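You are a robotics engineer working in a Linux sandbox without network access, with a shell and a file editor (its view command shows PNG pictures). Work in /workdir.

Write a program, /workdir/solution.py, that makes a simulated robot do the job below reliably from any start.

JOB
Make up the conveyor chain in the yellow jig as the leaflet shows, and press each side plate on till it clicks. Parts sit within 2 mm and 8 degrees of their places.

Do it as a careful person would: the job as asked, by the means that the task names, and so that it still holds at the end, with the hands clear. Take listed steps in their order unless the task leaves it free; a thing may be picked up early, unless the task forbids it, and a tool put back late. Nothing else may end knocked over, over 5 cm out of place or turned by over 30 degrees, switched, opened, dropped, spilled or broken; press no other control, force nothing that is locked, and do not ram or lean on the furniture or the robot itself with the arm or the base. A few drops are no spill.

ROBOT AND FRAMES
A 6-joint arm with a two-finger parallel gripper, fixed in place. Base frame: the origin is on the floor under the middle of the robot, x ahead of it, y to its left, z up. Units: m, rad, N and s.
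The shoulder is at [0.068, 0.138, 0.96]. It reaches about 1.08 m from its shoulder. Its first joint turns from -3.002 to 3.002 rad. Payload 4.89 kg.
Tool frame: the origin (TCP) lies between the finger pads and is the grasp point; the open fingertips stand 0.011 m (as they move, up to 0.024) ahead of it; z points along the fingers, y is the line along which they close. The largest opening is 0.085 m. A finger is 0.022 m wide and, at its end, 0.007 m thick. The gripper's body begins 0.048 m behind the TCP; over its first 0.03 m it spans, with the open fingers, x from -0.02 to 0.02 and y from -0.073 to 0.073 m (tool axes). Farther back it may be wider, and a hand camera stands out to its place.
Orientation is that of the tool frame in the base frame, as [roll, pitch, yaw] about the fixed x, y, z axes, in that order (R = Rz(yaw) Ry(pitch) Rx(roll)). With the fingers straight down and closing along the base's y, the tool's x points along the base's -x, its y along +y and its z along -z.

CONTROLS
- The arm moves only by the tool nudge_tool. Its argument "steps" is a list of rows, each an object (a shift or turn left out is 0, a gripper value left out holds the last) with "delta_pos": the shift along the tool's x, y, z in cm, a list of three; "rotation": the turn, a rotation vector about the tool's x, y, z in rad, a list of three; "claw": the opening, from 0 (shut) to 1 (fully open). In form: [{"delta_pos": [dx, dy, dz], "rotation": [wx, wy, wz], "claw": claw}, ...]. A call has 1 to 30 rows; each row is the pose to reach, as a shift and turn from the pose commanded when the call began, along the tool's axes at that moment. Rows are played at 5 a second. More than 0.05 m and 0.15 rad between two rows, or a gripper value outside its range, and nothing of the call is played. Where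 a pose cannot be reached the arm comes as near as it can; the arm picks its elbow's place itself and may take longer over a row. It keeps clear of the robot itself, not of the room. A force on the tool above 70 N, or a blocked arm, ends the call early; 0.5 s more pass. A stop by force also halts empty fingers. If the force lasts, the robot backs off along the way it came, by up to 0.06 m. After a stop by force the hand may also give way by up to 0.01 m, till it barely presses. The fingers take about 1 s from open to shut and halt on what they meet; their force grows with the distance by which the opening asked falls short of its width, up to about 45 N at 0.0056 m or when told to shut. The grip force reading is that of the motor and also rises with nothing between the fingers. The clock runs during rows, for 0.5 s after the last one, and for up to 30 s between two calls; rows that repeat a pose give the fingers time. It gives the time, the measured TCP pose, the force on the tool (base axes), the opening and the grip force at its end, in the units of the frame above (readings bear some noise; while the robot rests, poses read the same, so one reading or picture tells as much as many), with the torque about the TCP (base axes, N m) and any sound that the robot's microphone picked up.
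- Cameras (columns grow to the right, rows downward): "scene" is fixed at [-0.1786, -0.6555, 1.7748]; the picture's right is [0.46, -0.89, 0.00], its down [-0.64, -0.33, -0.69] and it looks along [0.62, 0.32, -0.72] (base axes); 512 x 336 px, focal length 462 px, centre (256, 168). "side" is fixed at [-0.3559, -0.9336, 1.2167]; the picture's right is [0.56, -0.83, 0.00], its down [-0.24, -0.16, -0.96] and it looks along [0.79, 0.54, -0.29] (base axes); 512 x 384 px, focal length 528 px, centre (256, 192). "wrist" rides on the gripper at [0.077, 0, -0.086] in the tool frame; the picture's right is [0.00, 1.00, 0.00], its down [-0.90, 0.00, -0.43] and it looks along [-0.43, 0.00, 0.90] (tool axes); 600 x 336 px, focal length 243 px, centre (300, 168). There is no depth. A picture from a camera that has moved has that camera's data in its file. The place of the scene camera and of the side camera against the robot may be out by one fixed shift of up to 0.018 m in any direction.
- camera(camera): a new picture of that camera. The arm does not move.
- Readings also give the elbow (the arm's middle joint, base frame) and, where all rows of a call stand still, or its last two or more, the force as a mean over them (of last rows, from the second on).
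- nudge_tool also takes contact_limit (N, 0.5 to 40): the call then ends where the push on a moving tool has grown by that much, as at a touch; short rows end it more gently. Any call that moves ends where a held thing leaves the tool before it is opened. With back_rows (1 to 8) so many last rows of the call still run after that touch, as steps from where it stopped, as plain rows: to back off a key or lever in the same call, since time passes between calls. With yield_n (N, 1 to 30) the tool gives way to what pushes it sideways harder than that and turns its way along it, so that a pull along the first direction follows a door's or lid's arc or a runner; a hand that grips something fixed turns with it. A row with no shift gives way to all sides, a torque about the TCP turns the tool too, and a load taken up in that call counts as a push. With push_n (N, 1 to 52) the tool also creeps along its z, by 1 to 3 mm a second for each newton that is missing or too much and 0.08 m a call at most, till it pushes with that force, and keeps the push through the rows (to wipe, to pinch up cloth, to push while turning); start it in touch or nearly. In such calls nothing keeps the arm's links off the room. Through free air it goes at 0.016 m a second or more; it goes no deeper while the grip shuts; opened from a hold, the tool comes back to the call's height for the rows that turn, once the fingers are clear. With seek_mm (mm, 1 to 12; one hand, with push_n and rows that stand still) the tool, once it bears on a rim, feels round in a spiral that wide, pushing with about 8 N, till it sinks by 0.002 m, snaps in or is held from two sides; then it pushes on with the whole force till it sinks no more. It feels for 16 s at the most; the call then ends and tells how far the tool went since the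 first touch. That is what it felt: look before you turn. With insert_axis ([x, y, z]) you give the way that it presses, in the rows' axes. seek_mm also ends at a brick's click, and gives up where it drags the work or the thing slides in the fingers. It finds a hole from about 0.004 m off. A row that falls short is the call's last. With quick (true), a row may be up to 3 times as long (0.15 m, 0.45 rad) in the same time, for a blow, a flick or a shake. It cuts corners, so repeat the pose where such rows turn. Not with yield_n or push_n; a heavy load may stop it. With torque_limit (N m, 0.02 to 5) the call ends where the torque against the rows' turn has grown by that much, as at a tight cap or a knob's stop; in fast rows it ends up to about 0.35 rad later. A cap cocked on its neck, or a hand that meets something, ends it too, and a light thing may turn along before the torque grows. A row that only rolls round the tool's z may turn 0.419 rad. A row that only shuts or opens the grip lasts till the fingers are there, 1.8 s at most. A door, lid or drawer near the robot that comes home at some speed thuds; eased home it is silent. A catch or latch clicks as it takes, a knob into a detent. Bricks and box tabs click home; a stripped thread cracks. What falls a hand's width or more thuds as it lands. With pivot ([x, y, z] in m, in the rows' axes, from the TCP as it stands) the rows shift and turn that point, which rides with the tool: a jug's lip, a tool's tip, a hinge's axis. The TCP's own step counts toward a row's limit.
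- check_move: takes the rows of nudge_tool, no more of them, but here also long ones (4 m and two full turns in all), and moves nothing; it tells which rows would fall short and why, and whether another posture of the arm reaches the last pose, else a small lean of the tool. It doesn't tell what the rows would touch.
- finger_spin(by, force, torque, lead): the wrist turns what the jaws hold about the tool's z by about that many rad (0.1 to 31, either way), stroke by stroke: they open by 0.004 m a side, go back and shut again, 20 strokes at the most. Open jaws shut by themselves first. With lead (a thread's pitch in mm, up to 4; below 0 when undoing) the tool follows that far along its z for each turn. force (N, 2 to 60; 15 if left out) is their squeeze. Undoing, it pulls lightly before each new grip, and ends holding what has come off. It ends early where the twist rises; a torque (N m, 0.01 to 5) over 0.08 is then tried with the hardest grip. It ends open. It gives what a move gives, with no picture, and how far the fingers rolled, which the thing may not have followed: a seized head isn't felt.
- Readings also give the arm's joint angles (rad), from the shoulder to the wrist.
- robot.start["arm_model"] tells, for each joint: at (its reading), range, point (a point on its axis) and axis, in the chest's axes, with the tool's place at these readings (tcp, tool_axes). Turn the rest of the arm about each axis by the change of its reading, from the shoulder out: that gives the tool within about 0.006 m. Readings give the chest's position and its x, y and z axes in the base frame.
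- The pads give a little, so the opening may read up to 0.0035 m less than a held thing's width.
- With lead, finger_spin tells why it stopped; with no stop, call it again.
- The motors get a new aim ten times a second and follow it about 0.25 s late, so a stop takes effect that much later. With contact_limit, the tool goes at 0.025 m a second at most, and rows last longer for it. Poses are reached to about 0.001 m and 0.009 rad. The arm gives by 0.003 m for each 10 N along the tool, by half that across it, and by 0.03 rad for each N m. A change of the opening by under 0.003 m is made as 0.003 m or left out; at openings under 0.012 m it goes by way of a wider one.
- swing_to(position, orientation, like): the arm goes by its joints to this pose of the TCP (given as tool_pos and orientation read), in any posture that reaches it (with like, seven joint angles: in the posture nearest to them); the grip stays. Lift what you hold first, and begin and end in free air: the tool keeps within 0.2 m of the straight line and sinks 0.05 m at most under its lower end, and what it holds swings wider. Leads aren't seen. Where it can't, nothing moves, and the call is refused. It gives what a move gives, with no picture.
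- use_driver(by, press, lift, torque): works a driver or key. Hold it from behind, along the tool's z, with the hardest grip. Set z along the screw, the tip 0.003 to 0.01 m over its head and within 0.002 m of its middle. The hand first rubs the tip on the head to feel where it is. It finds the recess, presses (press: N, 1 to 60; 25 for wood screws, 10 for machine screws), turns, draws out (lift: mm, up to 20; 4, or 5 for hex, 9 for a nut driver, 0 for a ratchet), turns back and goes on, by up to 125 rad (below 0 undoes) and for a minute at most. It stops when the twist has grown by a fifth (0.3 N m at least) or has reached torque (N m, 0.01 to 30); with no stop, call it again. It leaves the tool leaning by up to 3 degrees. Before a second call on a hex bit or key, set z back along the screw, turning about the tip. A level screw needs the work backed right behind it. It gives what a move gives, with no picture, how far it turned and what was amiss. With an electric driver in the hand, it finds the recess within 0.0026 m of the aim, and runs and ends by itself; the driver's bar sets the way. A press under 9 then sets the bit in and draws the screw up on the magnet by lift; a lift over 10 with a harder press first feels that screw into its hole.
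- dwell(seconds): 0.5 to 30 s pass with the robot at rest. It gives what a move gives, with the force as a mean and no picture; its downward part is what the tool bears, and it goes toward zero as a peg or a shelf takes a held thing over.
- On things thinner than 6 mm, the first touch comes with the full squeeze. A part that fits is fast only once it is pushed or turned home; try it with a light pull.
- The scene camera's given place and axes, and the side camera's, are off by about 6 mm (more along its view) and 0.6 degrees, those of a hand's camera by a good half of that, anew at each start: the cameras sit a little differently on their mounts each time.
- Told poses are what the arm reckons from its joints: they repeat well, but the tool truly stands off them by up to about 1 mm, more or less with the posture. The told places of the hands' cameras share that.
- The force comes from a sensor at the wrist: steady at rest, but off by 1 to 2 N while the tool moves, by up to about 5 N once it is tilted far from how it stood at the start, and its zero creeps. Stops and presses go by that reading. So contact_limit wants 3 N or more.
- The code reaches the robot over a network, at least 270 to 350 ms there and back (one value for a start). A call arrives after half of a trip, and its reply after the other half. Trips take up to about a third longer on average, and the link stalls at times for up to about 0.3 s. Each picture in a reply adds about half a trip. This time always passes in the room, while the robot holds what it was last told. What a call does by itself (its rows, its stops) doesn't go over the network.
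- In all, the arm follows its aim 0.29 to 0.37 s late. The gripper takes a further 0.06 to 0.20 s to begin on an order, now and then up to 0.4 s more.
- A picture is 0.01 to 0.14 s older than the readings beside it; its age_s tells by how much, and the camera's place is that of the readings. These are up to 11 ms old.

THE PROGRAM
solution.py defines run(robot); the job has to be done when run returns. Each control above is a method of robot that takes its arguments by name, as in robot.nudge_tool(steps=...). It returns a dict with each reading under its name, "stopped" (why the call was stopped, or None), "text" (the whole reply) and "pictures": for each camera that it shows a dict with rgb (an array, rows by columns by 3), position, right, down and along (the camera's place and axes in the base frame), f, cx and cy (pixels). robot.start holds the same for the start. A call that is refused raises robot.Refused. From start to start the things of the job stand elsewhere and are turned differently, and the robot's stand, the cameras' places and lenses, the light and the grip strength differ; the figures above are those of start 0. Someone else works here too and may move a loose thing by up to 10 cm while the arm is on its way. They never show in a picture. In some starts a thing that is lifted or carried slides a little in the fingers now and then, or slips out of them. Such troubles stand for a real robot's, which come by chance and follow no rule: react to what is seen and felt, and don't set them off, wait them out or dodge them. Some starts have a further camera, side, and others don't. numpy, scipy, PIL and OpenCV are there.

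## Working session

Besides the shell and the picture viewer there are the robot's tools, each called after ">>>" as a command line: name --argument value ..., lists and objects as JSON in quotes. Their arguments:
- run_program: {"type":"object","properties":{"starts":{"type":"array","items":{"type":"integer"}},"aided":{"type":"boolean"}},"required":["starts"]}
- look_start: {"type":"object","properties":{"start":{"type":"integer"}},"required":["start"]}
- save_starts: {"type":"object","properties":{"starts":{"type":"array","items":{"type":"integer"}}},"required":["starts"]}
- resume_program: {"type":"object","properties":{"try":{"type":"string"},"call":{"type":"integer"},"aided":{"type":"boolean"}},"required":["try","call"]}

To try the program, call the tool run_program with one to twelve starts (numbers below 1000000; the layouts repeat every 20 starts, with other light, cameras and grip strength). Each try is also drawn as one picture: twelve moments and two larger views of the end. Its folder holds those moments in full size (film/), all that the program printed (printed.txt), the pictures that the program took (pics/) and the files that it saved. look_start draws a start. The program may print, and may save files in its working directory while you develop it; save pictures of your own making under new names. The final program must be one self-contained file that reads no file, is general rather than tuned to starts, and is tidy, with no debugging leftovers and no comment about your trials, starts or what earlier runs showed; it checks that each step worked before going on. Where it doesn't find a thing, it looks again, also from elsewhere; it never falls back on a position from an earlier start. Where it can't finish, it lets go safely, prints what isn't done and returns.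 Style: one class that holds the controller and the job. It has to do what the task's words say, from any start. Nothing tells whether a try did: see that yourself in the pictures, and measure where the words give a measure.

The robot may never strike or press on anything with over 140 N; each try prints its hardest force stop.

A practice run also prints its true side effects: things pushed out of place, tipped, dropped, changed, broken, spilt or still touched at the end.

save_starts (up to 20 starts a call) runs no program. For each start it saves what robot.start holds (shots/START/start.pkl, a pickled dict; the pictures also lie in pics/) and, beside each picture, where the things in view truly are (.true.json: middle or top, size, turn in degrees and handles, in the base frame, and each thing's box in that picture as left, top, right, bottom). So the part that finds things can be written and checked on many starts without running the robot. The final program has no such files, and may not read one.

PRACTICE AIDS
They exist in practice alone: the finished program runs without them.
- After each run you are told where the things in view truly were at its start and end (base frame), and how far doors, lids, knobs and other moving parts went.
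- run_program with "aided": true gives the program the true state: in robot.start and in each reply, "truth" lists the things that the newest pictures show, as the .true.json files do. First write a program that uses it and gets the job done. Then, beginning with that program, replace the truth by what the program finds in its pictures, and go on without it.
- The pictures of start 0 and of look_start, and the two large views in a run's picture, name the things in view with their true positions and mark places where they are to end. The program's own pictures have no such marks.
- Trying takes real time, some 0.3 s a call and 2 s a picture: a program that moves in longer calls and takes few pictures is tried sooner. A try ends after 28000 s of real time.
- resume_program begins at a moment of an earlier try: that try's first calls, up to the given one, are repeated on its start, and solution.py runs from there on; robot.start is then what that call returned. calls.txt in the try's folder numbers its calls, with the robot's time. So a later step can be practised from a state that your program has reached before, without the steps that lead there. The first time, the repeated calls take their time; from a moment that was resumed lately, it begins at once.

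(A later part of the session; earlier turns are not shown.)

```bash
cd /workdir && cat dev/main.py | sed -n 1,460p
```

```text
"""Makes up the conveyor chain in its jig: pin links, then roller links, then side plates.

Lengths are in mm and poses are 4 x 4 matrices in the base frame. A part's frame lies in the middle
of its underside, x along it. The jig's frame lies in the middle of its top, y away from the robot.
"""
from itertools import product
from types import SimpleNamespace

import cv2
import numpy as np
from numpy.linalg import inv, norm
from scipy.ndimage import gaussian_filter1d
from scipy.spatial.transform import Rotation

PIN, ROLLER, PLATE = "pin link", "roller link", "side plate"
PITCH = 38.1
HALF = PITCH / 2
HOLE_RADIUS = 3.2

# Parts as upright round-ended prisms: middle x, half the straight length, radius, bottom, top.
SOLIDS = {
    PIN: [(0, HALF, 9, 0, 3), (-HALF, 0, 2.85, 3, 30), (HALF, 0, 2.85, 3, 30)],
    ROLLER: [(0, HALF, 9, 16.7, 19), (0, HALF, 9, 0, 2.3), (-HALF, 0, 10.8, 3, 16), (HALF, 0, 10.8, 3, 16)],
    PLATE: [(0, HALF, 9, 0, 3)],
}
FACE_HEIGHT = {PIN: 3, ROLLER: 19, PLATE: 3}

# Grips, the one for fitting first: turn of the jaws, width, height of the pinch, fingers' depth past it.
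GRIPS = {
    PIN: [(np.pi / 2, 44, 18, 8), (0, 18, 1.5, 3)],
    ROLLER: [(0, 18, 9.5, 8), (np.pi / 2, 60, 9.5, 8)],
    PLATE: [(0, 18, 1.5, 5), (np.pi / 2, 56, 1.5, 3)],
}

# The leaflet's order, with places in pitches along the jig, and the heights at which parts enter and sit.
STEPS = [(PIN, -2), (PIN, 0), (PIN, 2), (ROLLER, -3), (ROLLER, -1), (ROLLER, 1), (ROLLER, 3),
         (PLATE, -2), (PLATE, 0), (PLATE, 2)]
ENTRY = {PIN: 0, ROLLER: 28, PLATE: 28}
HOME = {PIN: -3, ROLLER: 0, PLATE: 19}
ENGAGED = {PIN: 1.3, ROLLER: 5, PLATE: 3.5}
LEAST_QUALITY = {PIN: 0.57, ROLLER: 0.53, PLATE: 0.68}
PRESS_TRAVEL = 2.3

JIG_TOP = (316.3, 66.3)
JIG_HEIGHT = 18
POCKET = (57.1, 19.0)
CARRY_HEIGHT = 45
LOOK_HEIGHT = 85
SURVEY_HEIGHT = 215

OPEN = 85
MAX_ROWS = 30
FINGER_HALF_WIDTH = 11
HAND_LENGTH, WRIST_LENGTH, WRIST_OFFSET = 242, 100, 134
MAX_STRETCH, MAX_ROLL = 800, 2.95

UP = np.array([0.0, 0.0, 1.0])
DOWNWARD = np.diag([1.0, -1.0, -1.0, 1.0])
FIXED = 1e-5
DARK = 0.85


# ---------------------------------------------------------------- geometry

def frame(xyz=(0, 0, 0), turn=(0, 0, 0)):
    pose = np.eye(4)
    pose[:3, :3] = Rotation.from_rotvec(turn).as_matrix()
    pose[:3, 3] = xyz
    return pose


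def rotvec(pose):
    return Rotation.from_matrix(pose[:3, :3]).as_rotvec()


def apply(pose, points):
    return np.asarray(points) @ pose[:3, :3].T + pose[:3, 3]


def raised(pose, by):
    return frame(by * UP) @ pose


def heading(pose):
    return np.arctan2(pose[1, 0], pose[0, 0])


def tilt(pose):
    return np.arccos(np.clip(pose[2, 2], -1, 1))


def wrap(angle):
    return (angle + np.pi) % (2 * np.pi) - np.pi


def lattice(*axes):
    return np.array(list(product(*axes)), float)


def tip_reach(opening):
    """How far the fingertips stand ahead of the TCP at this opening."""
    return np.sqrt(57.5 ** 2 - (opening / 2 - 5.5) ** 2) - 33.3


def rim(middle, half, radius, z):
    """Points and tangents round a level cut through a prism."""
    count = 36 if radius > 5 else 16
    angle = (np.arange(count) + 0.5) * 2 * np.pi / count
    out = np.c_[np.cos(angle), np.sin(angle), np.zeros(count)]
    x = np.sign(out[:, 0]) * half
    if half:
        out = np.r_[out, np.repeat([[0, 1, 0], [0, -1, 0]], 18, axis=0)]
        x = np.r_[x, np.tile(np.linspace(-half, half, 18), 2)]
    return out * radius + np.outer(x + middle, (1, 0, 0)) + z * UP, np.cross(UP, out)


def shell(kind, pose, margin=0.0):
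    """For each prism of a part, points whose convex hull encloses it."""
    return [apply(pose, np.vstack([rim(middle, half, radius + margin, z)[0] for z in (low, high)]))
            for middle, half, radius, low, high in SOLIDS[kind]]


def part_outline(kind, eye):
    """Points and tangents on the edges of a part that show from eye, all in the part's frame."""
    lines = [] if kind == PIN else [rim(x, 0, HOLE_RADIUS, FACE_HEIGHT[kind]) for x in (-HALF, HALF)]
    for middle, half, radius, low, high in SOLIDS[kind]:
        lines.append(rim(middle, half, radius, high))
        if not half:
            bearing = np.arctan2(eye[1], eye[0] - middle)
            spread = np.arccos(min(1, radius / np.hypot(eye[0] - middle, eye[1])))
            axis = lattice([middle], [0], np.arange(low + 1, high, 2))
            for angle in (bearing - spread, bearing + spread):
                lines.append((axis + radius * np.array([np.cos(angle), np.sin(angle), 0]), [UP] * len(axis)))
    points, tangents = (np.vstack(column) for column in zip(*lines))
    rays = (eye - points) / norm(eye - points, axis=1, keepdims=True)
    x, y, z = (points[:, None] + rays[:, None] * np.arange(0.7, 50, 1.2)[:, None]).T
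    seen = np.ones(len(points), bool)
    for middle, half, radius, low, high in SOLIDS[kind]:
        within = np.maximum(abs(x - middle) - half, 0) ** 2 + y ** 2 < (radius - 0.03) ** 2
        seen &= ~(within & (z > low) & (z < high)).any(0)
    return points[seen], tangents[seen]


def jig_outline(eye):
    """Points and tangents on the pockets' edges, and on those of the top that stand against the bench."""
    points, tangents = [], []
    for x, size in [(-2 * PITCH, POCKET), (0, POCKET), (2 * PITCH, POCKET), (0, JIG_TOP)]:
        for out in np.array([[1, 0, 0], [0, 1, 0], [-1, 0, 0], [0, -1, 0]]):
            along = np.cross(UP, out)
            middle = (x, 0, 0) + out * abs(out[:2] @ size) / 2
            reach = abs(along[:2] @ size) / 2 - 4
            if size is POCKET or (middle - eye) @ out > 0.6 * eye[2]:
                for step in np.linspace(-reach, reach, 4 + int(reach / 4)):
                    points.append(middle + step * along)
                    tangents.append(along if size is POCKET else -along)
    return np.array(points), np.array(tangents)


# ---------------------------------------------------------------- pictures

def make_view(picture):
    axes = np.array([picture["right"], picture["down"], picture["along"]]).T
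    eye = frame(np.multiply(picture["position"], 1000), rotvec(axes))
    rgb = np.float32(picture["rgb"])
    logs = np.log(cv2.GaussianBlur(rgb, (0, 0), 1.0) + 8)
    red, blue = logs[..., 0] - logs[..., 1], logs[..., 2] - logs[..., 1]
    return SimpleNamespace(
        told=eye, eye=eye, f=picture["f"], centre=np.array([picture["cx"], picture["cy"]]) - 0.5,
        rgb=rgb, tone=np.sqrt(128 * rgb), light=np.median(rgb[:200, :, 1]), red=red, blue=blue,
        tint=-0.38 * red - 0.92 * blue)  # higher on green, wood and yellow than on steel


def project(view, points):
    local = apply(inv(view.eye), points)
    return local[..., :2] / np.maximum(local[..., 2:], 1.0) * view.f + view.centre


def slopes(view, pixels):
    """The rays through these pixels, scaled to sink by 1."""
    rays = np.c_[(pixels - view.centre) / view.f, np.ones(len(pixels))] @ view.eye[:3, :3].T
    return rays / np.maximum(-rays[:, 2:], 0.01)


def cast(view, points, z):
    """Where the rays through these points meet the level z."""
    rays = points - view.eye[:3, 3]
    return view.eye[:2, 3] + rays[..., :2] * (z - view.eye[2, 3]) / rays[..., 2:]


def sample(image, pixels):
    if pixels.ndim == 2:
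        return sample(image, pixels[None])[0]
    return cv2.remap(image, np.float32(pixels), None, cv2.INTER_LINEAR, borderMode=cv2.BORDER_REPLICATE)


def typical(views, layer, points):
    """The median of a layer of the views at these points."""
    pixels = [(view, project(view, points)) for view in views]
    return np.median(np.concatenate([sample(getattr(view, layer), at)[sample(view.clear, at) > 0.99]
                                     for view, at in pixels]))


def paint(mask, view, bodies, value):
    for points in bodies:
        cv2.fillConvexPoly(mask, cv2.convexHull(np.int32(project(view, points).round())), value)


def clear_of_hand(view, opening):
    """Mask of the wrist picture without its border and the fingers."""
    clear = np.zeros(view.rgb.shape[:2], np.float32)
    clear[4:-16, 4:-4] = 1
    links = [((-12, 12), (-0.3, 9), (-40, 1)), ((-12, 12), (3, 20), (-45, -13)), ((-20, 20), (-4, 45), (-62, -36))]
    for link, side in product(links, (-1, 1)):
        corners = (lattice(*link) + (0, opening / 2, tip_reach(opening))) * (1, side, 1)
        paint(clear, view, [apply(view.tool, corners)], 0)
    return clear


def bare_ground(view, grey):
    """Mask of the bench, the boards and the jig where nothing lies on them."""
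    coloured = (view.tint > grey + 0.04) & (view.rgb[..., 1] > 0.3 * view.light) & (view.clear > 0)
    labels = cv2.connectedComponents(np.uint8(coloured), connectivity=4)[1]
    return np.float32(labels == 1 + np.bincount(labels.ravel(), minlength=2)[1:].argmax())


def bench_top(view, redness):
    """Mask of the bench's top with all that is on it: the hull of the ground that is about as green."""
    bare = np.uint8(view.ground * (view.red < redness + 0.07))
    points = cv2.findNonZero(cv2.morphologyEx(bare, cv2.MORPH_OPEN, np.ones((7, 7))))
    top = np.zeros_like(view.ground)
    return top if points is None else cv2.fillConvexPoly(top, cv2.convexHull(points), 1)


def obstructed(points, views):
    """The share of these points through which no view shows bare ground."""
    return 1 - np.max([sample(view.ground, project(view, points)) for view in views], axis=0).mean()


def spot_jig(views):
    """Rough pose of the most jig-like yellow patch within reach; its length gives its distance."""
    best, least = None, 0.4
    for view, level in product(views, (-0.35, -0.45, -0.55, -0.7, -0.85)):
        yellow = (view.blue < level) & (abs(view.red - 0.2) < 0.27) & (view.rgb[..., 0] > 90)
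        for contour in cv2.findContours(np.uint8(yellow), cv2.RETR_EXTERNAL, cv2.CHAIN_APPROX_NONE)[0]:
            if cv2.contourArea(contour) < 200:
                continue
            shape = np.float32(1000 * slopes(view, contour[:, 0])[:, :2])
            middle, (length, width), angle = cv2.minAreaRect(shape)
            if length < width:
                length, width, angle = width, length, angle + 90
            place = view.eye[:3, 3] + np.r_[middle, -1000] * (JIG_TOP[0] + 4) / length
            misfit = abs(4.4 * width / length - 1) + 1 - cv2.contourArea(shape) / max(length * width, 1)
            if misfit < least and norm(middle) < 1900 and norm(place[:2]) < 1100 and place[2] > 300:
                best, least = frame(place, np.radians(angle) * UP), misfit
    if best is not None and best[:2, 1] @ best[:2, 3] < 0:
        best = best @ frame(turn=np.pi * UP)
    return best


def spot_parts(view, z):
    """Place and darkness of each part-sized island in the bare ground."""
    covered = np.uint8(view.bench * (1 - view.ground))
    count, labels = cv2.connectedComponents(cv2.morphologyEx(covered, cv2.MORPH_OPEN, np.ones((4, 4))))
    for island in (np.uint8(labels == label) for label in range(1, count)):
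        shore = cv2.dilate(island, np.ones((9, 9))) > cv2.dilate(island, np.ones((5, 5)))
        contour = cv2.findContours(island, cv2.RETR_EXTERNAL, cv2.CHAIN_APPROX_NONE)[0][0]
        shape = view.eye[:3, 3] + slopes(view, contour[:, 0]) * (view.eye[2, 3] - z)
        area = cv2.contourArea(np.float32(shape[:, :2]))
        if 300 < area < 6000 and view.ground[shore].mean() > 0.6 and view.clear[shore].all():
            if view.red[island > 0].max() < 0.6:
                yield shape.mean(0), np.median(view.rgb[..., 1][island > 0]) < DARK * view.light


def find_edges(view, image, pose, outline, span):
    """Pairs the points of an outline with the likeliest edges within span pixels across it."""
    points, tangents = outline
    at = project(view, apply(pose, points))
    along = project(view, apply(pose, points + 0.1 * tangents)) - at
    normals = np.c_[-along[:, 1], along[:, 0]] / (norm(along, axis=1, keepdims=True) + 1e-12)
    steps = np.arange(-span - 2, span + 2.01, 0.25)
    profiles = sample(image, at[:, None] + normals[:, None] * steps[:, None])
    slope = 4 * gaussian_filter1d(profiles, 2.5, axis=1, order=1)[:, 8:-8]
    if slope.ndim == 3:
        slope = norm(slope, axis=2)
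    steps, before, here, after = steps[9:-9], slope[:, :-2], slope[:, 1:-1], slope[:, 2:]
    peaks = np.where((here > before) & (here >= after) & (here > 3), here, 0)
    pick = np.arange(len(at)), (peaks * np.exp(-1.4 * (steps / span) ** 2)).argmax(1)
    between = np.clip((before - after)[pick] / ((before - 2 * here + after)[pick] - 1e-9), -2, 2) / 8
    clear = sample(view.clear, at) > 0.99
    return SimpleNamespace(view=view, points=points[clear], normals=normals[clear], strength=peaks[pick][clear],
                           pixels=(at + normals * (steps[pick[1]] + between)[:, None])[clear])


def edge_errors(edge_sets, pose):
    return np.concatenate([((project(e.view, apply(pose, e.points)) - e.pixels) * e.normals).sum(1)
                           for e in edge_sets])


def robust_step(errors, weight, scale, slack, strayed=0.0):
    """One Gauss-Newton step on errors(x) that discounts outliers, with strayed + x held to about slack."""
    step = np.zeros(len(slack))
    stiffness = 1 / np.square(slack)
    base = errors(step)
    jacobian = np.array([errors(probe) - base for probe in 1e-4 * np.eye(len(step))]).T / 1e-4
    for _ in range(5):
        weighted = jacobian.T * (weight / (1 + ((base + jacobian @ step) / scale) ** 2))
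        step = -np.linalg.solve(weighted @ jacobian + np.diag(stiffness), weighted @ base + stiffness * strayed)
    return step, base + jacobian @ step


def fit_part(kind, guess, views, slack, spans=(5, 4, 3, 2, 1.5, 1.5)):
    """Fits a part's edges to the views. quality is the share of them found, evidence grows with their number."""
    pose = guess
    for span in spans:
        edges = [find_edges(view, view.tone, pose, part_outline(kind, (inv(pose) @ view.eye)[:3, 3]), span)
                 for view in views]
        weight = np.minimum(np.concatenate([e.strength for e in edges]) / 10, 1)
        strayed = inv(guess) @ pose
        step, left = robust_step(lambda x: edge_errors(edges, pose @ frame(x[:3], x[3:])), weight,
                                 max(0.4, span / 4), slack, np.r_[strayed[:3, 3], rotvec(strayed)])
        pose = pose @ frame(step[:3], step[3:])
    match = weight * np.exp(-left ** 2)
    return SimpleNamespace(kind=kind, pose=pose, quality=match.sum() / max(len(match), 1),
                           evidence=(match - 0.5).sum() / len(views))


def face_points(kind):
    return lattice(range(-12, 13, 6), (-6, 0, 6), [FACE_HEIGHT[kind]])


def search(views, spot, rests, taken):
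    """For each (kind, roll, pitch), the pose near spot whose outline suits the views best.

    The views are laid flat at the spot's level, where edge directions are correlated with the outline's.
    """
    cell, size = 1.5, 30
    axis = np.arange(-2 * size, 2 * size + 1) * cell
    plane = spot + np.stack(np.meshgrid(axis, axis, 0), -1)[:, :, 0]
    near = axis[abs(axis) < 35]
    places = spot + lattice(near, near, range(-27, 34, 3)).reshape(len(near), -1, 3)
    barred = sum(1000.0 * (norm(places - place, axis=2) < 5) for place in taken)
    fields = []
    for view in views:
        pixels = project(view, plane)
        tone = cv2.GaussianBlur(sample(view.tone, pixels), (0, 0), 0.6)
        edge = ((np.gradient(tone, axis=1) + 1j * np.gradient(tone, axis=0)) ** 2).sum(2)
        edge /= abs(edge) + 150
        field = np.dstack([edge.real, edge.imag, -sample(view.ground, pixels)]) * sample(view.clear, pixels)[..., None]
        fields.append((view, np.float32(field), np.float32((cast(view, places, spot[2]) - spot[:2]) / cell + size)))

    def cells(flat):
        return tuple(np.clip(np.int32(((flat - spot[:2]) / cell).round()) + size, 0, 2 * size).T[::-1])

    def best_place(kind, pose):
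        score = -barred
        for view, field, shifts in fields:
            points, tangents = part_outline(kind, (inv(pose) @ view.eye)[:3, 3])
            flat = cast(view, apply(pose, points), spot[2])
            along = (cast(view, apply(pose, points + tangents), spot[2]) - flat) @ (1, 1j)
            edge, face = np.zeros((2, 2 * size + 1, 2 * size + 1), np.complex64)
            edge[cells(flat)] = -along ** 2 / (abs(along) + 1e-6)
            face[cells(cast(view, apply(pose, face_points(kind)), spot[2]))] = 1
            match = cv2.matchTemplate(field, np.dstack([edge.real, edge.imag, face.real]), cv2.TM_CCORR)
            score = score + sample(match, shifts) - 0.2 * abs(edge).sum()
        return score.max(), frame(places.reshape(-1, 3)[score.argmax()] - spot) @ pose

    for kind, roll, pitch in rests:
        rest = frame(turn=(roll, pitch, 0)) @ frame(-max(solid[4] for solid in SOLIDS[kind]) / 2 * UP)
        tries = [best_place(kind, frame(spot, yaw * UP) @ rest) for yaw in np.arange(24) * np.pi / 24]
        yield kind, max(tries, key=lambda found: found[0])[1]


def brightness(part, views):
    """How light a part's face is against its surroundings, in the view with the least glare."""
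    return min(np.median(sample(view.rgb[..., 1], project(view, apply(part.pose, face_points(part.kind)))))
               / view.light for view in views)


def identify(views, spot, taken):
    """The part that lies near spot, upright, aslant or on its side, or None."""
    rests = [(PLATE, 0, 0), (PLATE, 0.45, 0), (PLATE, -0.45, 0), (PLATE, 0, 0.3), (PLATE, 0, -0.3),
             (ROLLER, 1.57, 0), (ROLLER, -1.57, 0), (PIN, 1.78, 0), (PIN, -1.78, 0)]
    fits = []
    for found, pose in search(views, spot, rests, taken):
        for kind in SOLIDS if found == PLATE else [found]:  # every part has a face like the side plate's
            guess = pose @ frame((FACE_HEIGHT[found] - FACE_HEIGHT[kind]) * UP)
            fit = fit_part(kind, guess, views, (5, 5, 5, 0.2, 0.2, 0.2))
            if found == PLATE and (kind == ROLLER) != (brightness(fit, views) < DARK):
                fit.evidence -= 15
            fits.append(fit)
    best = max(fits, key=lambda fit: fit.evidence)
    if best.evidence < 10:
        return None
    if tilt(best.pose) < 0.1:
        level = frame(best.pose[:3, 3], heading(best.pose) * UP)
        return fit_part(best.kind, level, views, (3, 3, 3, FIXED, FIXED, 0.1), (3, 2, 1.5, 1.5))
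    return best


# ---------------------------------------------------------------- the controller and the job

class ChainJob:
    """Builds the chain. A RuntimeError is a setback that is tried again, a LookupError ends the job."""

    def __init__(self, robot):
        self.robot = robot
        self.state = robot.start
        self.shoulder = 1000 * np.add(robot.start["chest position"], robot.start["arm_model"]["point"][0])
        self.aim = self.tool()
        self.mounts = []
        self.lens_shift = np.eye(4)
        self.grey = self.bench_red = None
        self.jig = None
        self.overview = []
        self.spots = []
        self.emptied = []
        self.held = None
        self.clicked = False
        self.done = []

    # ---- the arm

    def tool(self):
        turn = Rotation.from_euler("xyz", self.state["orientation"]).as_rotvec()
        return frame(np.multiply(self.state["tool_pos"], 1000), turn)

    def opening(self):
        return 1000 * self.state["opening"]

    def posture(self, pose):
        """The arm's bearing, its stretch and the wrist's roll with the tool at this pose."""
        wrist = apply(pose, -HAND_LENGTH * UP) - self.shoulder
        bearing = np.arctan2(wrist[1], wrist[0]) - np.arcsin(min(1, WRIST_OFFSET / norm(wrist[:2])))
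        side = np.array([-np.sin(bearing), np.cos(bearing), 0])
        back = np.cross(side, pose[:3, 2])
        stretch = norm(wrist + WRIST_LENGTH * back / norm(back) - WRIST_OFFSET * side)
        return SimpleNamespace(bearing=bearing, side=side, stretch=stretch,
                               roll=np.arctan2(back @ pose[:3, 1], back @ pose[:3, 0]))

    def play(self, poses, opening=None, **options):
        """One call of nudge_tool. Tells whether the last pose was reached."""
        steps = [inv(self.aim) @ pose for pose in poses]
        rows = [{"delta_pos": (step[:3, 3] / 10).tolist(), "rotation": rotvec(step).tolist()} for step in steps]
        if opening is not None:
            rows[0]["claw"] = float(min(opening / OPEN, 1))
        self.state = self.robot.nudge_tool(steps=rows, **options)
        self.clicked |= any(sound in str(self.state.get("heard")) for sound in ("snap", "click"))
        stopped = self.state["stopped"] or ""
        lag = inv(poses[-1]) @ self.tool()
        turned = norm(rotvec(lag)) < 0.03
        arrived = turned and norm(lag[:3, 3]) < 2.5 and not stopped
        if arrived:  # aim follows the commanded pose, from which the next call's rows are reckoned
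            self.aim = poses[-1]
        elif turned and "measured" not in stopped:
            self.aim = poses[-1] @ frame(lag[:3, 3])
        else:
            self.aim = self.tool()
        if self.held and (self.opening() < self.held.width - 5 or "left the tool" in stopped):
            kind = self.held.kind
            self.note_release()
```

```bash
cd /workdir && cat dev/main.py | sed -n 461,1000p
```

```text
            raise RuntimeError(f"the {kind} slipped out of the fingers")
        return arrived

    def path_to(self, goal, pace):
        """Poses on the straight way to goal, turning the way round that the wrist allows."""
        before, after = self.posture(self.aim), self.posture(goal)
        swing = wrap(after.bearing - before.bearing) + after.roll - before.roll
        swing += wrap(heading(goal) - heading(self.aim) - swing)
        lean = rotvec(inv(frame(turn=swing * UP) @ self.aim) @ goal)
        shift = (goal - self.aim)[:3, 3]
        count = int(max(norm(shift) / pace, (abs(swing) + norm(lean)) / 0.14)) + 1
        path = []
        for share in np.arange(1, count + 1) / count:
            path.append(frame(turn=share * swing * UP) @ self.aim @ frame(turn=share * lean))
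            path[-1][:3, 3] = self.aim[:3, 3] + share * shift
        return path

    def move(self, goal, pace=35, opening=None):
        """Goes to goal through free air."""
        for _ in range(4):
            path = self.path_to(goal, pace)
            if self.play(path[:MAX_ROWS], opening) and len(path) <= MAX_ROWS:
                return
            if self.state["stopped"]:
                break
        raise RuntimeError("the arm stopped short")

    def feel(self, goal, force, pace=5):
        """Goes slowly toward goal. Tells whether it met this force on the way."""
        pace = max(pace, norm((goal - self.aim)[:3, 3]) / (MAX_ROWS - 1))
        self.play(self.path_to(goal, pace), contact_limit=force)
        return bool(self.state["stopped"])

    def grip(self, opening):
        self.play([self.aim], opening)

    def rise(self, height):
        """Goes straight up, if need be, till the tool is this high over the jig."""
        gap = self.jig[2, 3] + height - self.aim[2, 3]
        if gap > 3:
            self.move(raised(self.aim, gap), pace=15)

    def lift(self):
        """Raises the held part till it clears whatever lies on the bench."""
        lowest = np.vstack(shell(self.held.kind, self.aim @ self.held.pose))[:, 2].min()
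        self.rise(CARRY_HEIGHT + self.aim[2, 3] - lowest)

    # ---- looking

    def look(self):
        view = make_view(self.robot.camera(camera="wrist")["pictures"]["wrist"])
        self.mounts.append(inv(self.tool()) @ view.told)
        mount = np.mean(self.mounts, axis=0)
        view.tool = view.told @ inv(frame(mount[:3, 3], rotvec(mount)))
        view.eye = view.told @ self.lens_shift
        view.clear = clear_of_hand(view, self.opening())
        if self.grey is not None:
            view.ground = bare_ground(view, self.grey)
        return view

    def look_at(self, place, height, facing):
        """A picture from over place, the hand leaning outward as far as the arm's reach asks."""
        pivot = frame(np.r_[place[:2], self.jig[2, 3]])
        side = self.posture(pivot @ DOWNWARD).side
        for lean in np.arange(0, 0.65, 0.05):
            pose = pivot @ frame(turn=-lean * side) @ frame(height * UP, facing * UP) @ DOWNWARD
            if self.posture(pose).stretch < MAX_STRETCH:
                break
        self.move(pose, opening=OPEN)
        return self.look()

    def find_jig(self):
        """Finds the jig roughly, swinging the hand aside for another look where no picture shows it."""
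        pictures = dict(self.robot.start["pictures"])
        bearing = self.posture(self.aim).bearing
        for swing in (0.0, 0.7, -0.7, None):
            self.jig = spot_jig([make_view(picture) for picture in pictures.values()])
            if self.jig is not None:
                return
            if swing is not None:
                lookout = frame((420, WRIST_OFFSET, 150), np.pi * UP) @ DOWNWARD @ frame(turn=(0, -0.4, 0))
                self.move(frame(self.shoulder, (bearing + swing) * UP) @ lookout)
                pictures = {name: self.robot.camera(camera=name)["pictures"][name] for name in pictures}
        raise LookupError("the jig is nowhere to be seen")

    def over_jig(self, x, y, z, turn=0.0, lean=0.0):
        return self.jig @ frame((x, y, z), (turn - np.pi / 2) * UP) @ DOWNWARD @ frame(turn=(0, lean, 0))

    def measure_jig(self):
        """Fits the jig's edges to views from all round; the first time, the camera's mount as well."""
        for height in (250, 170):
            self.rise(height)
            self.move(self.over_jig(0, 0, height), opening=OPEN)
            rough = spot_jig([self.look()])
            if rough is None:
                raise LookupError("the hand's camera does not show the jig")
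            if self.grey is not None:
                rough[2, 3] = self.jig[2, 3]
            self.jig = rough
        views = []
        for x, z, turn, lean in [(0, 85, 0, 0.4), (-60, 55, 1.57, 0), (60, 55, 1.57, 0), (76, 55, 0, 0),
                                 (0, 65, 0, -0.3), (-76, 55, 0, 0), (-60, 55, -1.57, 0), (60, 55, -1.57, 0)]:
            self.move(self.over_jig(x, 0, z, turn, lean))
            views.append(self.look())
            for kind, place in self.done:
                paint(views[-1].clear, views[-1], shell(kind, self.seat(kind, place), 4), 0)
        free = 1 if self.grey is None else FIXED
        slack = np.r_[free * np.repeat([5, 0.01], 3), 20, 20, 20 * free, 0.1]

        def moved(x):
            for view in views:
                view.eye = view.told @ self.lens_shift @ frame(x[:3], x[3:6])
            return self.jig @ frame(x[6:9], x[9] * UP)

        for span in (14, 10, 6, 4, 3, 2, 2):
            edges = [find_edges(view, view.rgb[..., 0] - view.rgb[..., 2], self.jig,
                                jig_outline((inv(self.jig) @ view.eye)[:3, 3]), span) for view in views]
            found = np.concatenate([e.strength > 8 for e in edges])
            step, left = robust_step(lambda x: edge_errors(edges, moved(x)), found, max(0.3, span / 6), slack)
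            self.jig = moved(step)
            self.lens_shift = self.lens_shift @ frame(step[:3], step[3:6])
        self.quality = np.mean(found & (abs(left) < 0.7))
        if self.grey is None:
            places = (-2 * PITCH, 0, 2 * PITCH)
            self.grey = typical(views, "tint", apply(self.jig, lattice(places, (-3, 0, 3), [HOME[PIN]])))
            self.bench_red = typical(views, "red", apply(self.jig, lattice(places, (-90, -70, 70, 90), [-JIG_HEIGHT])))

    def seat(self, kind, place):
        return self.jig @ frame((place * PITCH, 0, HOME[kind]))

    def berth(self, kind, place):
        """Where a part rests once it is laid in; a side plate stays proud of its seat till it is pressed."""
        return raised(self.seat(kind, place), PRESS_TRAVEL if kind == PLATE else 0)

    def add_spot(self, place, dark=None, kind=None):
        self.drop_spot(place)
        self.spots.append(SimpleNamespace(place=np.r_[place[:2], self.jig[2, 3] + 6], dark=dark, kind=kind))

    def drop_spot(self, place):
        self.spots = [spot for spot in self.spots if norm((spot.place - place)[:2]) > 22]

    def survey(self, shift=(0, 0)):
        """Looks over the bench round the jig and lists the spots where loose parts seem to lie."""
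        self.rise(SURVEY_HEIGHT)
        self.overview, self.spots = [], []
        stations = [(0, -150), (300, -150), (260, -45), (300, 60), (0, 60), (-300, 60), (-260, -45), (-300, -150)]
        for x, y in np.add([(0, -45)] + stations, shift):
            view = self.look_at(apply(self.jig, (x, y, 0)), SURVEY_HEIGHT, heading(self.jig) - np.pi / 2)
            view.bench = bench_top(view, self.bench_red)
            view.ground *= view.bench
            self.overview.append(view)
        sightings = [(norm(place - view.eye[:3, 3]), place, dark)
                     for view in self.overview for place, dark in spot_parts(view, self.jig[2, 3] + 4)]
        for _, place, dark in sorted(sightings, key=lambda sighting: -sighting[0]):
            x, y, _ = abs(apply(inv(self.jig), place))
            if x > JIG_TOP[0] / 2 or y > 20:
                self.add_spot(place, dark)

    def look_closely(self, place):
        """Views of a place from two sides."""
        self.rise(LOOK_HEIGHT)
        facing = self.posture(frame(place) @ DOWNWARD).bearing + np.pi
        aside = np.copysign(0.75, self.posture(self.aim).roll)
        return [self.look_at(place, LOOK_HEIGHT, facing + turn) for turn in (aside, -aside)]

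    def inspect(self, spot):
        """The loose part at this spot, or None."""
        self.drop_spot(spot.place)
        views = self.look_closely(spot.place)
        taken = [apply(self.seat(kind, place), (FACE_HEIGHT[kind] - 1.5) * UP) for kind, place in self.done]
        part = identify(views, spot.place, taken)
        if part:
            part.views = views
            self.add_spot(part.pose[:3, 3], kind=part.kind)
        return part

    def find_part(self, kind):
        """Tries the likeliest spots, and surveys anew when they run out or a part has gone from its spot."""
        def doubt(spot):
            emptied = any(norm((spot.place - place)[:2]) < 15 for place in self.emptied)
            return spot.kind is None, spot.dark != (kind == ROLLER), emptied, norm(spot.place - self.aim[:3, 3])

        for shift in [None, (0, 0), (40, 40), (-40, -50), (0, 20)]:
            if shift:
                self.survey(shift)
            while candidates := [spot for spot in self.spots if spot.kind in (None, kind)]:
                spot = min(candidates, key=doubt)
                part = self.inspect(spot)
                if part and part.kind == kind:
                    return part
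                if spot.kind and not part:
                    break
        raise LookupError(f"no loose {kind} is to be seen")

    # ---- handling

    def plan_grasp(self, part, failed):
        """The reachable grasp with the least in its way; the one for fitting where that will do."""
        underside = np.vstack(shell(part.kind, part.pose))[:, 2].min()
        for view in part.views:
            paint(view.ground, view, shell(part.kind, part.pose, 2), 1)
        grasps = []
        for grip, flip, lean in product(GRIPS[part.kind], (0, np.pi), np.radians(range(-30, 91, 10))):
            turn, width, height, depth = grip
            if lean and part.kind == ROLLER and not turn:  # leaning fingers would not fit between the rollers
                continue
            pinch = part.pose @ frame(height * UP, (turn + flip) * UP) @ DOWNWARD @ frame(turn=(0, lean, 0))
            slant = np.pi - tilt(pinch)
            if slant > 0.75:
                continue
            room = pinch[2, 3] - FINGER_HALF_WIDTH * abs(pinch[2, 0]) - underside + max(1.5, depth - height)
            bite = min(depth, room / np.cos(slant))
            pose = pinch @ frame((bite - tip_reach(width)) * UP)
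            arm = self.posture(pose)
            beside = np.outer((-1, 1), width / 2 + np.array([3, 8, 13])).ravel()
            fingers = apply(pinch, lattice((-10, 0, 10), beside, bite - np.arange(0, 25, 6)))
            body = apply(pose, np.r_[lattice((-20, 20), (-65, 0, 65), [-50]), lattice([100], (-50, 0, 50), [-80])])
            if arm.stretch > MAX_STRETCH or abs(arm.roll) > MAX_ROLL or body[:, 2].min() < self.jig[2, 3] + 30:
                continue
            direct = grip == GRIPS[part.kind][0] and not lean
            repeats = sum(norm((pose - other)[:3, 3]) < 8 and norm(rotvec(inv(other) @ pose)) < 0.3 for other in failed)
            cost = ((not direct) + abs(lean) + slant + 0.2 * abs(arm.roll) ** 2 + 0.2 * (depth - bite) + repeats
                    + 12 * obstructed(fingers, part.views) + 3 * obstructed(body, self.overview))
            grasps.append(SimpleNamespace(cost=cost, pose=pose, width=width, lean=lean, bite=bite, direct=direct))
        if not grasps:
            raise RuntimeError(f"the {part.kind} lies out of reach")
        return min(grasps, key=lambda grasp: grasp.cost)

    def pick(self, part, failed):
        """Takes a part and lifts it. Grasps that come to nothing are added to failed."""
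        grasp = self.plan_grasp(part, failed)
        self.move(grasp.pose @ frame(-55 * UP), opening=grasp.width + 13)
        view = self.look()
        check = fit_part(part.kind, part.pose, [view], (1, 1, FIXED, FIXED, FIXED, 0.02), (3, 2, 1.5))
        if check.quality < 0.6 * part.quality:
            raise RuntimeError(f"the {part.kind} is no longer where it was seen")
        failed.append(grasp.pose)
        if self.feel(grasp.pose, 5):
            if (inv(self.aim) @ grasp.pose)[2, 3] > max(grasp.bite, 0) + 3:
                self.move(grasp.pose @ frame(-55 * UP), pace=15)
                raise RuntimeError(f"something is in the fingers' way at the {part.kind}")
            self.move(raised(self.aim, 1.5))
        self.grip(0)
        if abs(self.opening() - grasp.width) > 4:
            self.grip(grasp.width + 13)
            raise RuntimeError(f"the fingers missed the {part.kind}")
        failed.pop()
        in_hand = inv(self.tool()) @ part.pose
        in_hand[1, 3] = 0
        self.held = SimpleNamespace(kind=part.kind, pose=in_hand, width=grasp.width, lean=grasp.lean,
                                    direct=grasp.direct)
        self.drop_spot(part.pose[:3, 3])
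        self.emptied.append(part.pose[:3, 3])
        self.lift()

    def note_release(self):
        self.add_spot((self.aim @ self.held.pose)[:3, 3], kind=self.held.kind)
        self.held = None

    def release(self):
        width = self.held.width
        self.note_release()
        self.grip(width + 10)
        self.move(raised(self.aim, 45), pace=10)

    def set_down(self):
        """Stands the held part on bare bench before the jig, tipping it upright if it lay on its side."""
        def clutter(place):
            crowd = sum(norm((spot.place - place)[:2]) < 80 for spot in self.spots)
            patch = place + lattice(range(-60, 61, 10), range(-60, 61, 10), [15])
            return crowd + obstructed(patch, self.overview)

        place = min(apply(self.jig, lattice((0, -50, 50, -100, 100), (-110, -150), [-JIG_HEIGHT])), key=clutter)
        bearing = self.posture(frame(place) @ DOWNWARD).bearing
        slanted = DOWNWARD @ frame(turn=(0, min(self.held.lean, 1.0), 0))
        poses = []
        for turn in (np.pi / 2, -np.pi / 2):
            pose = frame(turn=(bearing + turn) * UP) @ slanted
            points = np.vstack(shell(self.held.kind, pose @ self.held.pose))
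            poses.append(frame(place - np.r_[points[:, :2].mean(0), points[:, 2].min()]) @ pose)
        pose = min(poses, key=lambda pose: norm(apply(pose, -100 * UP) - self.jig[:3, 3]))
        try:
            self.lift()
            self.move(raised(pose, JIG_HEIGHT + CARRY_HEIGHT + 10), pace=25)
            self.feel(raised(pose, -4), 4)
            self.release()
        except RuntimeError as setback:
            if self.held:
                raise
            print(f"Setback: {setback}.")

    def remeasure_held(self):
        """Finds how the held part sits in the fingers now. Tells whether the picture shows it."""
        view = self.look()
        kind, expected = self.held.kind, view.tool @ self.held.pose
        fit = fit_part(kind, expected, [view], (3, 3, FIXED, FIXED, FIXED, 0.1))
        slid = max((fit_part(kind, view.tool @ frame(slide) @ self.held.pose, [view], (1, 1, 3, 0.05, 0.05, 0.1))
                    for slide in [(0, 0, 0), (0, 0, 4), (0, 0, 8), (-4, 0, 0), (4, 0, 0), (-8, 0, 0), (8, 0, 0)]),
                   key=lambda other: other.quality)
        if slid.quality > fit.quality + 0.1 or norm((fit.pose - expected)[:3, 3]) > 1.3:
            fit = slid  # one picture tells depth poorly, so depth is only revised for a part that has moved
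        if fit.quality > 0.45:
            self.held.pose = inv(view.tool) @ fit.pose
        return fit.quality > 0.45

    def insert(self, goal, seek):
        """Lowers the held part to goal, feeling for the way in if it catches. Tells whether it got there."""
        goal = min((goal, goal @ frame(turn=np.pi * UP)),
                   key=lambda pose: abs(self.posture(pose @ inv(self.held.pose)).roll))
        level = raised(goal, self.jig[2, 3] - goal[2, 3])
        self.lift()
        self.move(raised(level, CARRY_HEIGHT) @ inv(self.held.pose), pace=25)
        if not self.remeasure_held():
            return False

        def offset():
            return (self.tool() @ self.held.pose - goal)[:3, 3]

        if self.feel(raised(level, ENTRY[self.held.kind] + 4) @ inv(self.held.pose), 8):
            return False
        for _ in range(2):
            if norm(offset()[:2]) > 0.5:
                self.move(frame(offset() * (-1, -1, 0)) @ self.aim)
        self.feel(raised(self.aim, -offset()[2] - 2), 8, pace=3)
        if offset()[2] > ENGAGED[self.held.kind]:
            down = -self.aim[2, :3]
            self.play([self.aim] * 3, push_n=12, seek_mm=seek, insert_axis=down.tolist())
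        return offset()[2] <= ENGAGED[self.held.kind]

    def sits(self, kind, goal):
        """Whether the hand's camera shows a part of this kind at goal."""
        fit = fit_part(kind, goal, self.look_closely(goal[:3, 3]), (2, 2, 2, 0.02, 0.02, 0.05), (4, 3, 2, 1.5, 1.5))
        off = (fit.pose - goal)[:3, 3]
        return fit.quality > LEAST_QUALITY[kind] and norm(off[:2]) < 2 and off[2] < 2

    def fetch(self, kind, failed):
        """Takes a part squarely, by way of the bench before the jig where it lies awkwardly."""
        for _ in range(4):
            if self.held:
                self.set_down()
            self.pick(self.find_part(kind), failed)
            if self.held.direct:
                return
        raise RuntimeError(f"the {kind} cannot be taken squarely")

    def press(self, place):
        """Presses a side plate with the shut fingers, harder and harder, till it clicks."""
        top = raised(self.seat(PLATE, place), FACE_HEIGHT[PLATE] + tip_reach(0))
        home = min((top @ DOWNWARD, top @ frame(turn=np.pi * UP) @ DOWNWARD),
                   key=lambda pose: abs(self.posture(pose).roll))
        self.move(raised(home, 20), opening=0)
        self.grip(0)
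        self.feel(raised(home, -3), 5, pace=4)
        for force in (15, 30, 50):
            self.play([self.aim] * 5, push_n=force)
            if self.clicked:
                break
        self.move(raised(home, 45), pace=10)
        if not self.clicked:
            raise LookupError("a side plate did not click")

    # ---- the job

    def lay(self, kind, place):
        """Lays a part in its place, trying till it is seen there."""
        failed, jig_in_doubt = [], False
        self.clicked = False
        for _ in range(12):
            try:
                if jig_in_doubt:
                    self.measure_jig()
                jig_in_doubt = False
                self.fetch(kind, failed)
                entered = any(self.insert(self.berth(kind, place), seek) for seek in (2, 4))
                jig_in_doubt = True
                if not entered:
                    raise RuntimeError(f"the {kind} did not go in")
                self.release()
            except (RuntimeError, self.robot.Refused) as setback:
                print(f"Setback: {setback}.")
            if self.held:
                self.set_down()
            if self.sits(kind, self.berth(kind, place)):
                self.drop_spot(self.seat(kind, place)[:3, 3])
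                return
        raise LookupError(f"a {kind} could not be laid in its place")

    def withdraw(self):
        """Sets down what is held and takes the hand clear."""
        try:
            if self.held:
                self.set_down()
            if self.jig is not None:
                self.rise(SURVEY_HEIGHT)
        except (RuntimeError, self.robot.Refused) as trouble:
            print(f"Could not withdraw: {trouble}.")

    def run(self):
        try:
            self.find_jig()
            self.measure_jig()
            for kind, place in STEPS:
                self.lay(kind, place)
                if kind == PLATE:
                    self.press(place)
                self.done.append((kind, place))
            print("The chain is made up and all side plates clicked.")
        except (LookupError, RuntimeError, self.robot.Refused) as trouble:
            left = ", ".join(f"{kind} at pitch {place}" for kind, place in STEPS[len(self.done):])
            print(f"Stopped, as {trouble}. Not done: {left}.")
        self.withdraw()


def run(robot):
    ChainJob(robot).run()
```

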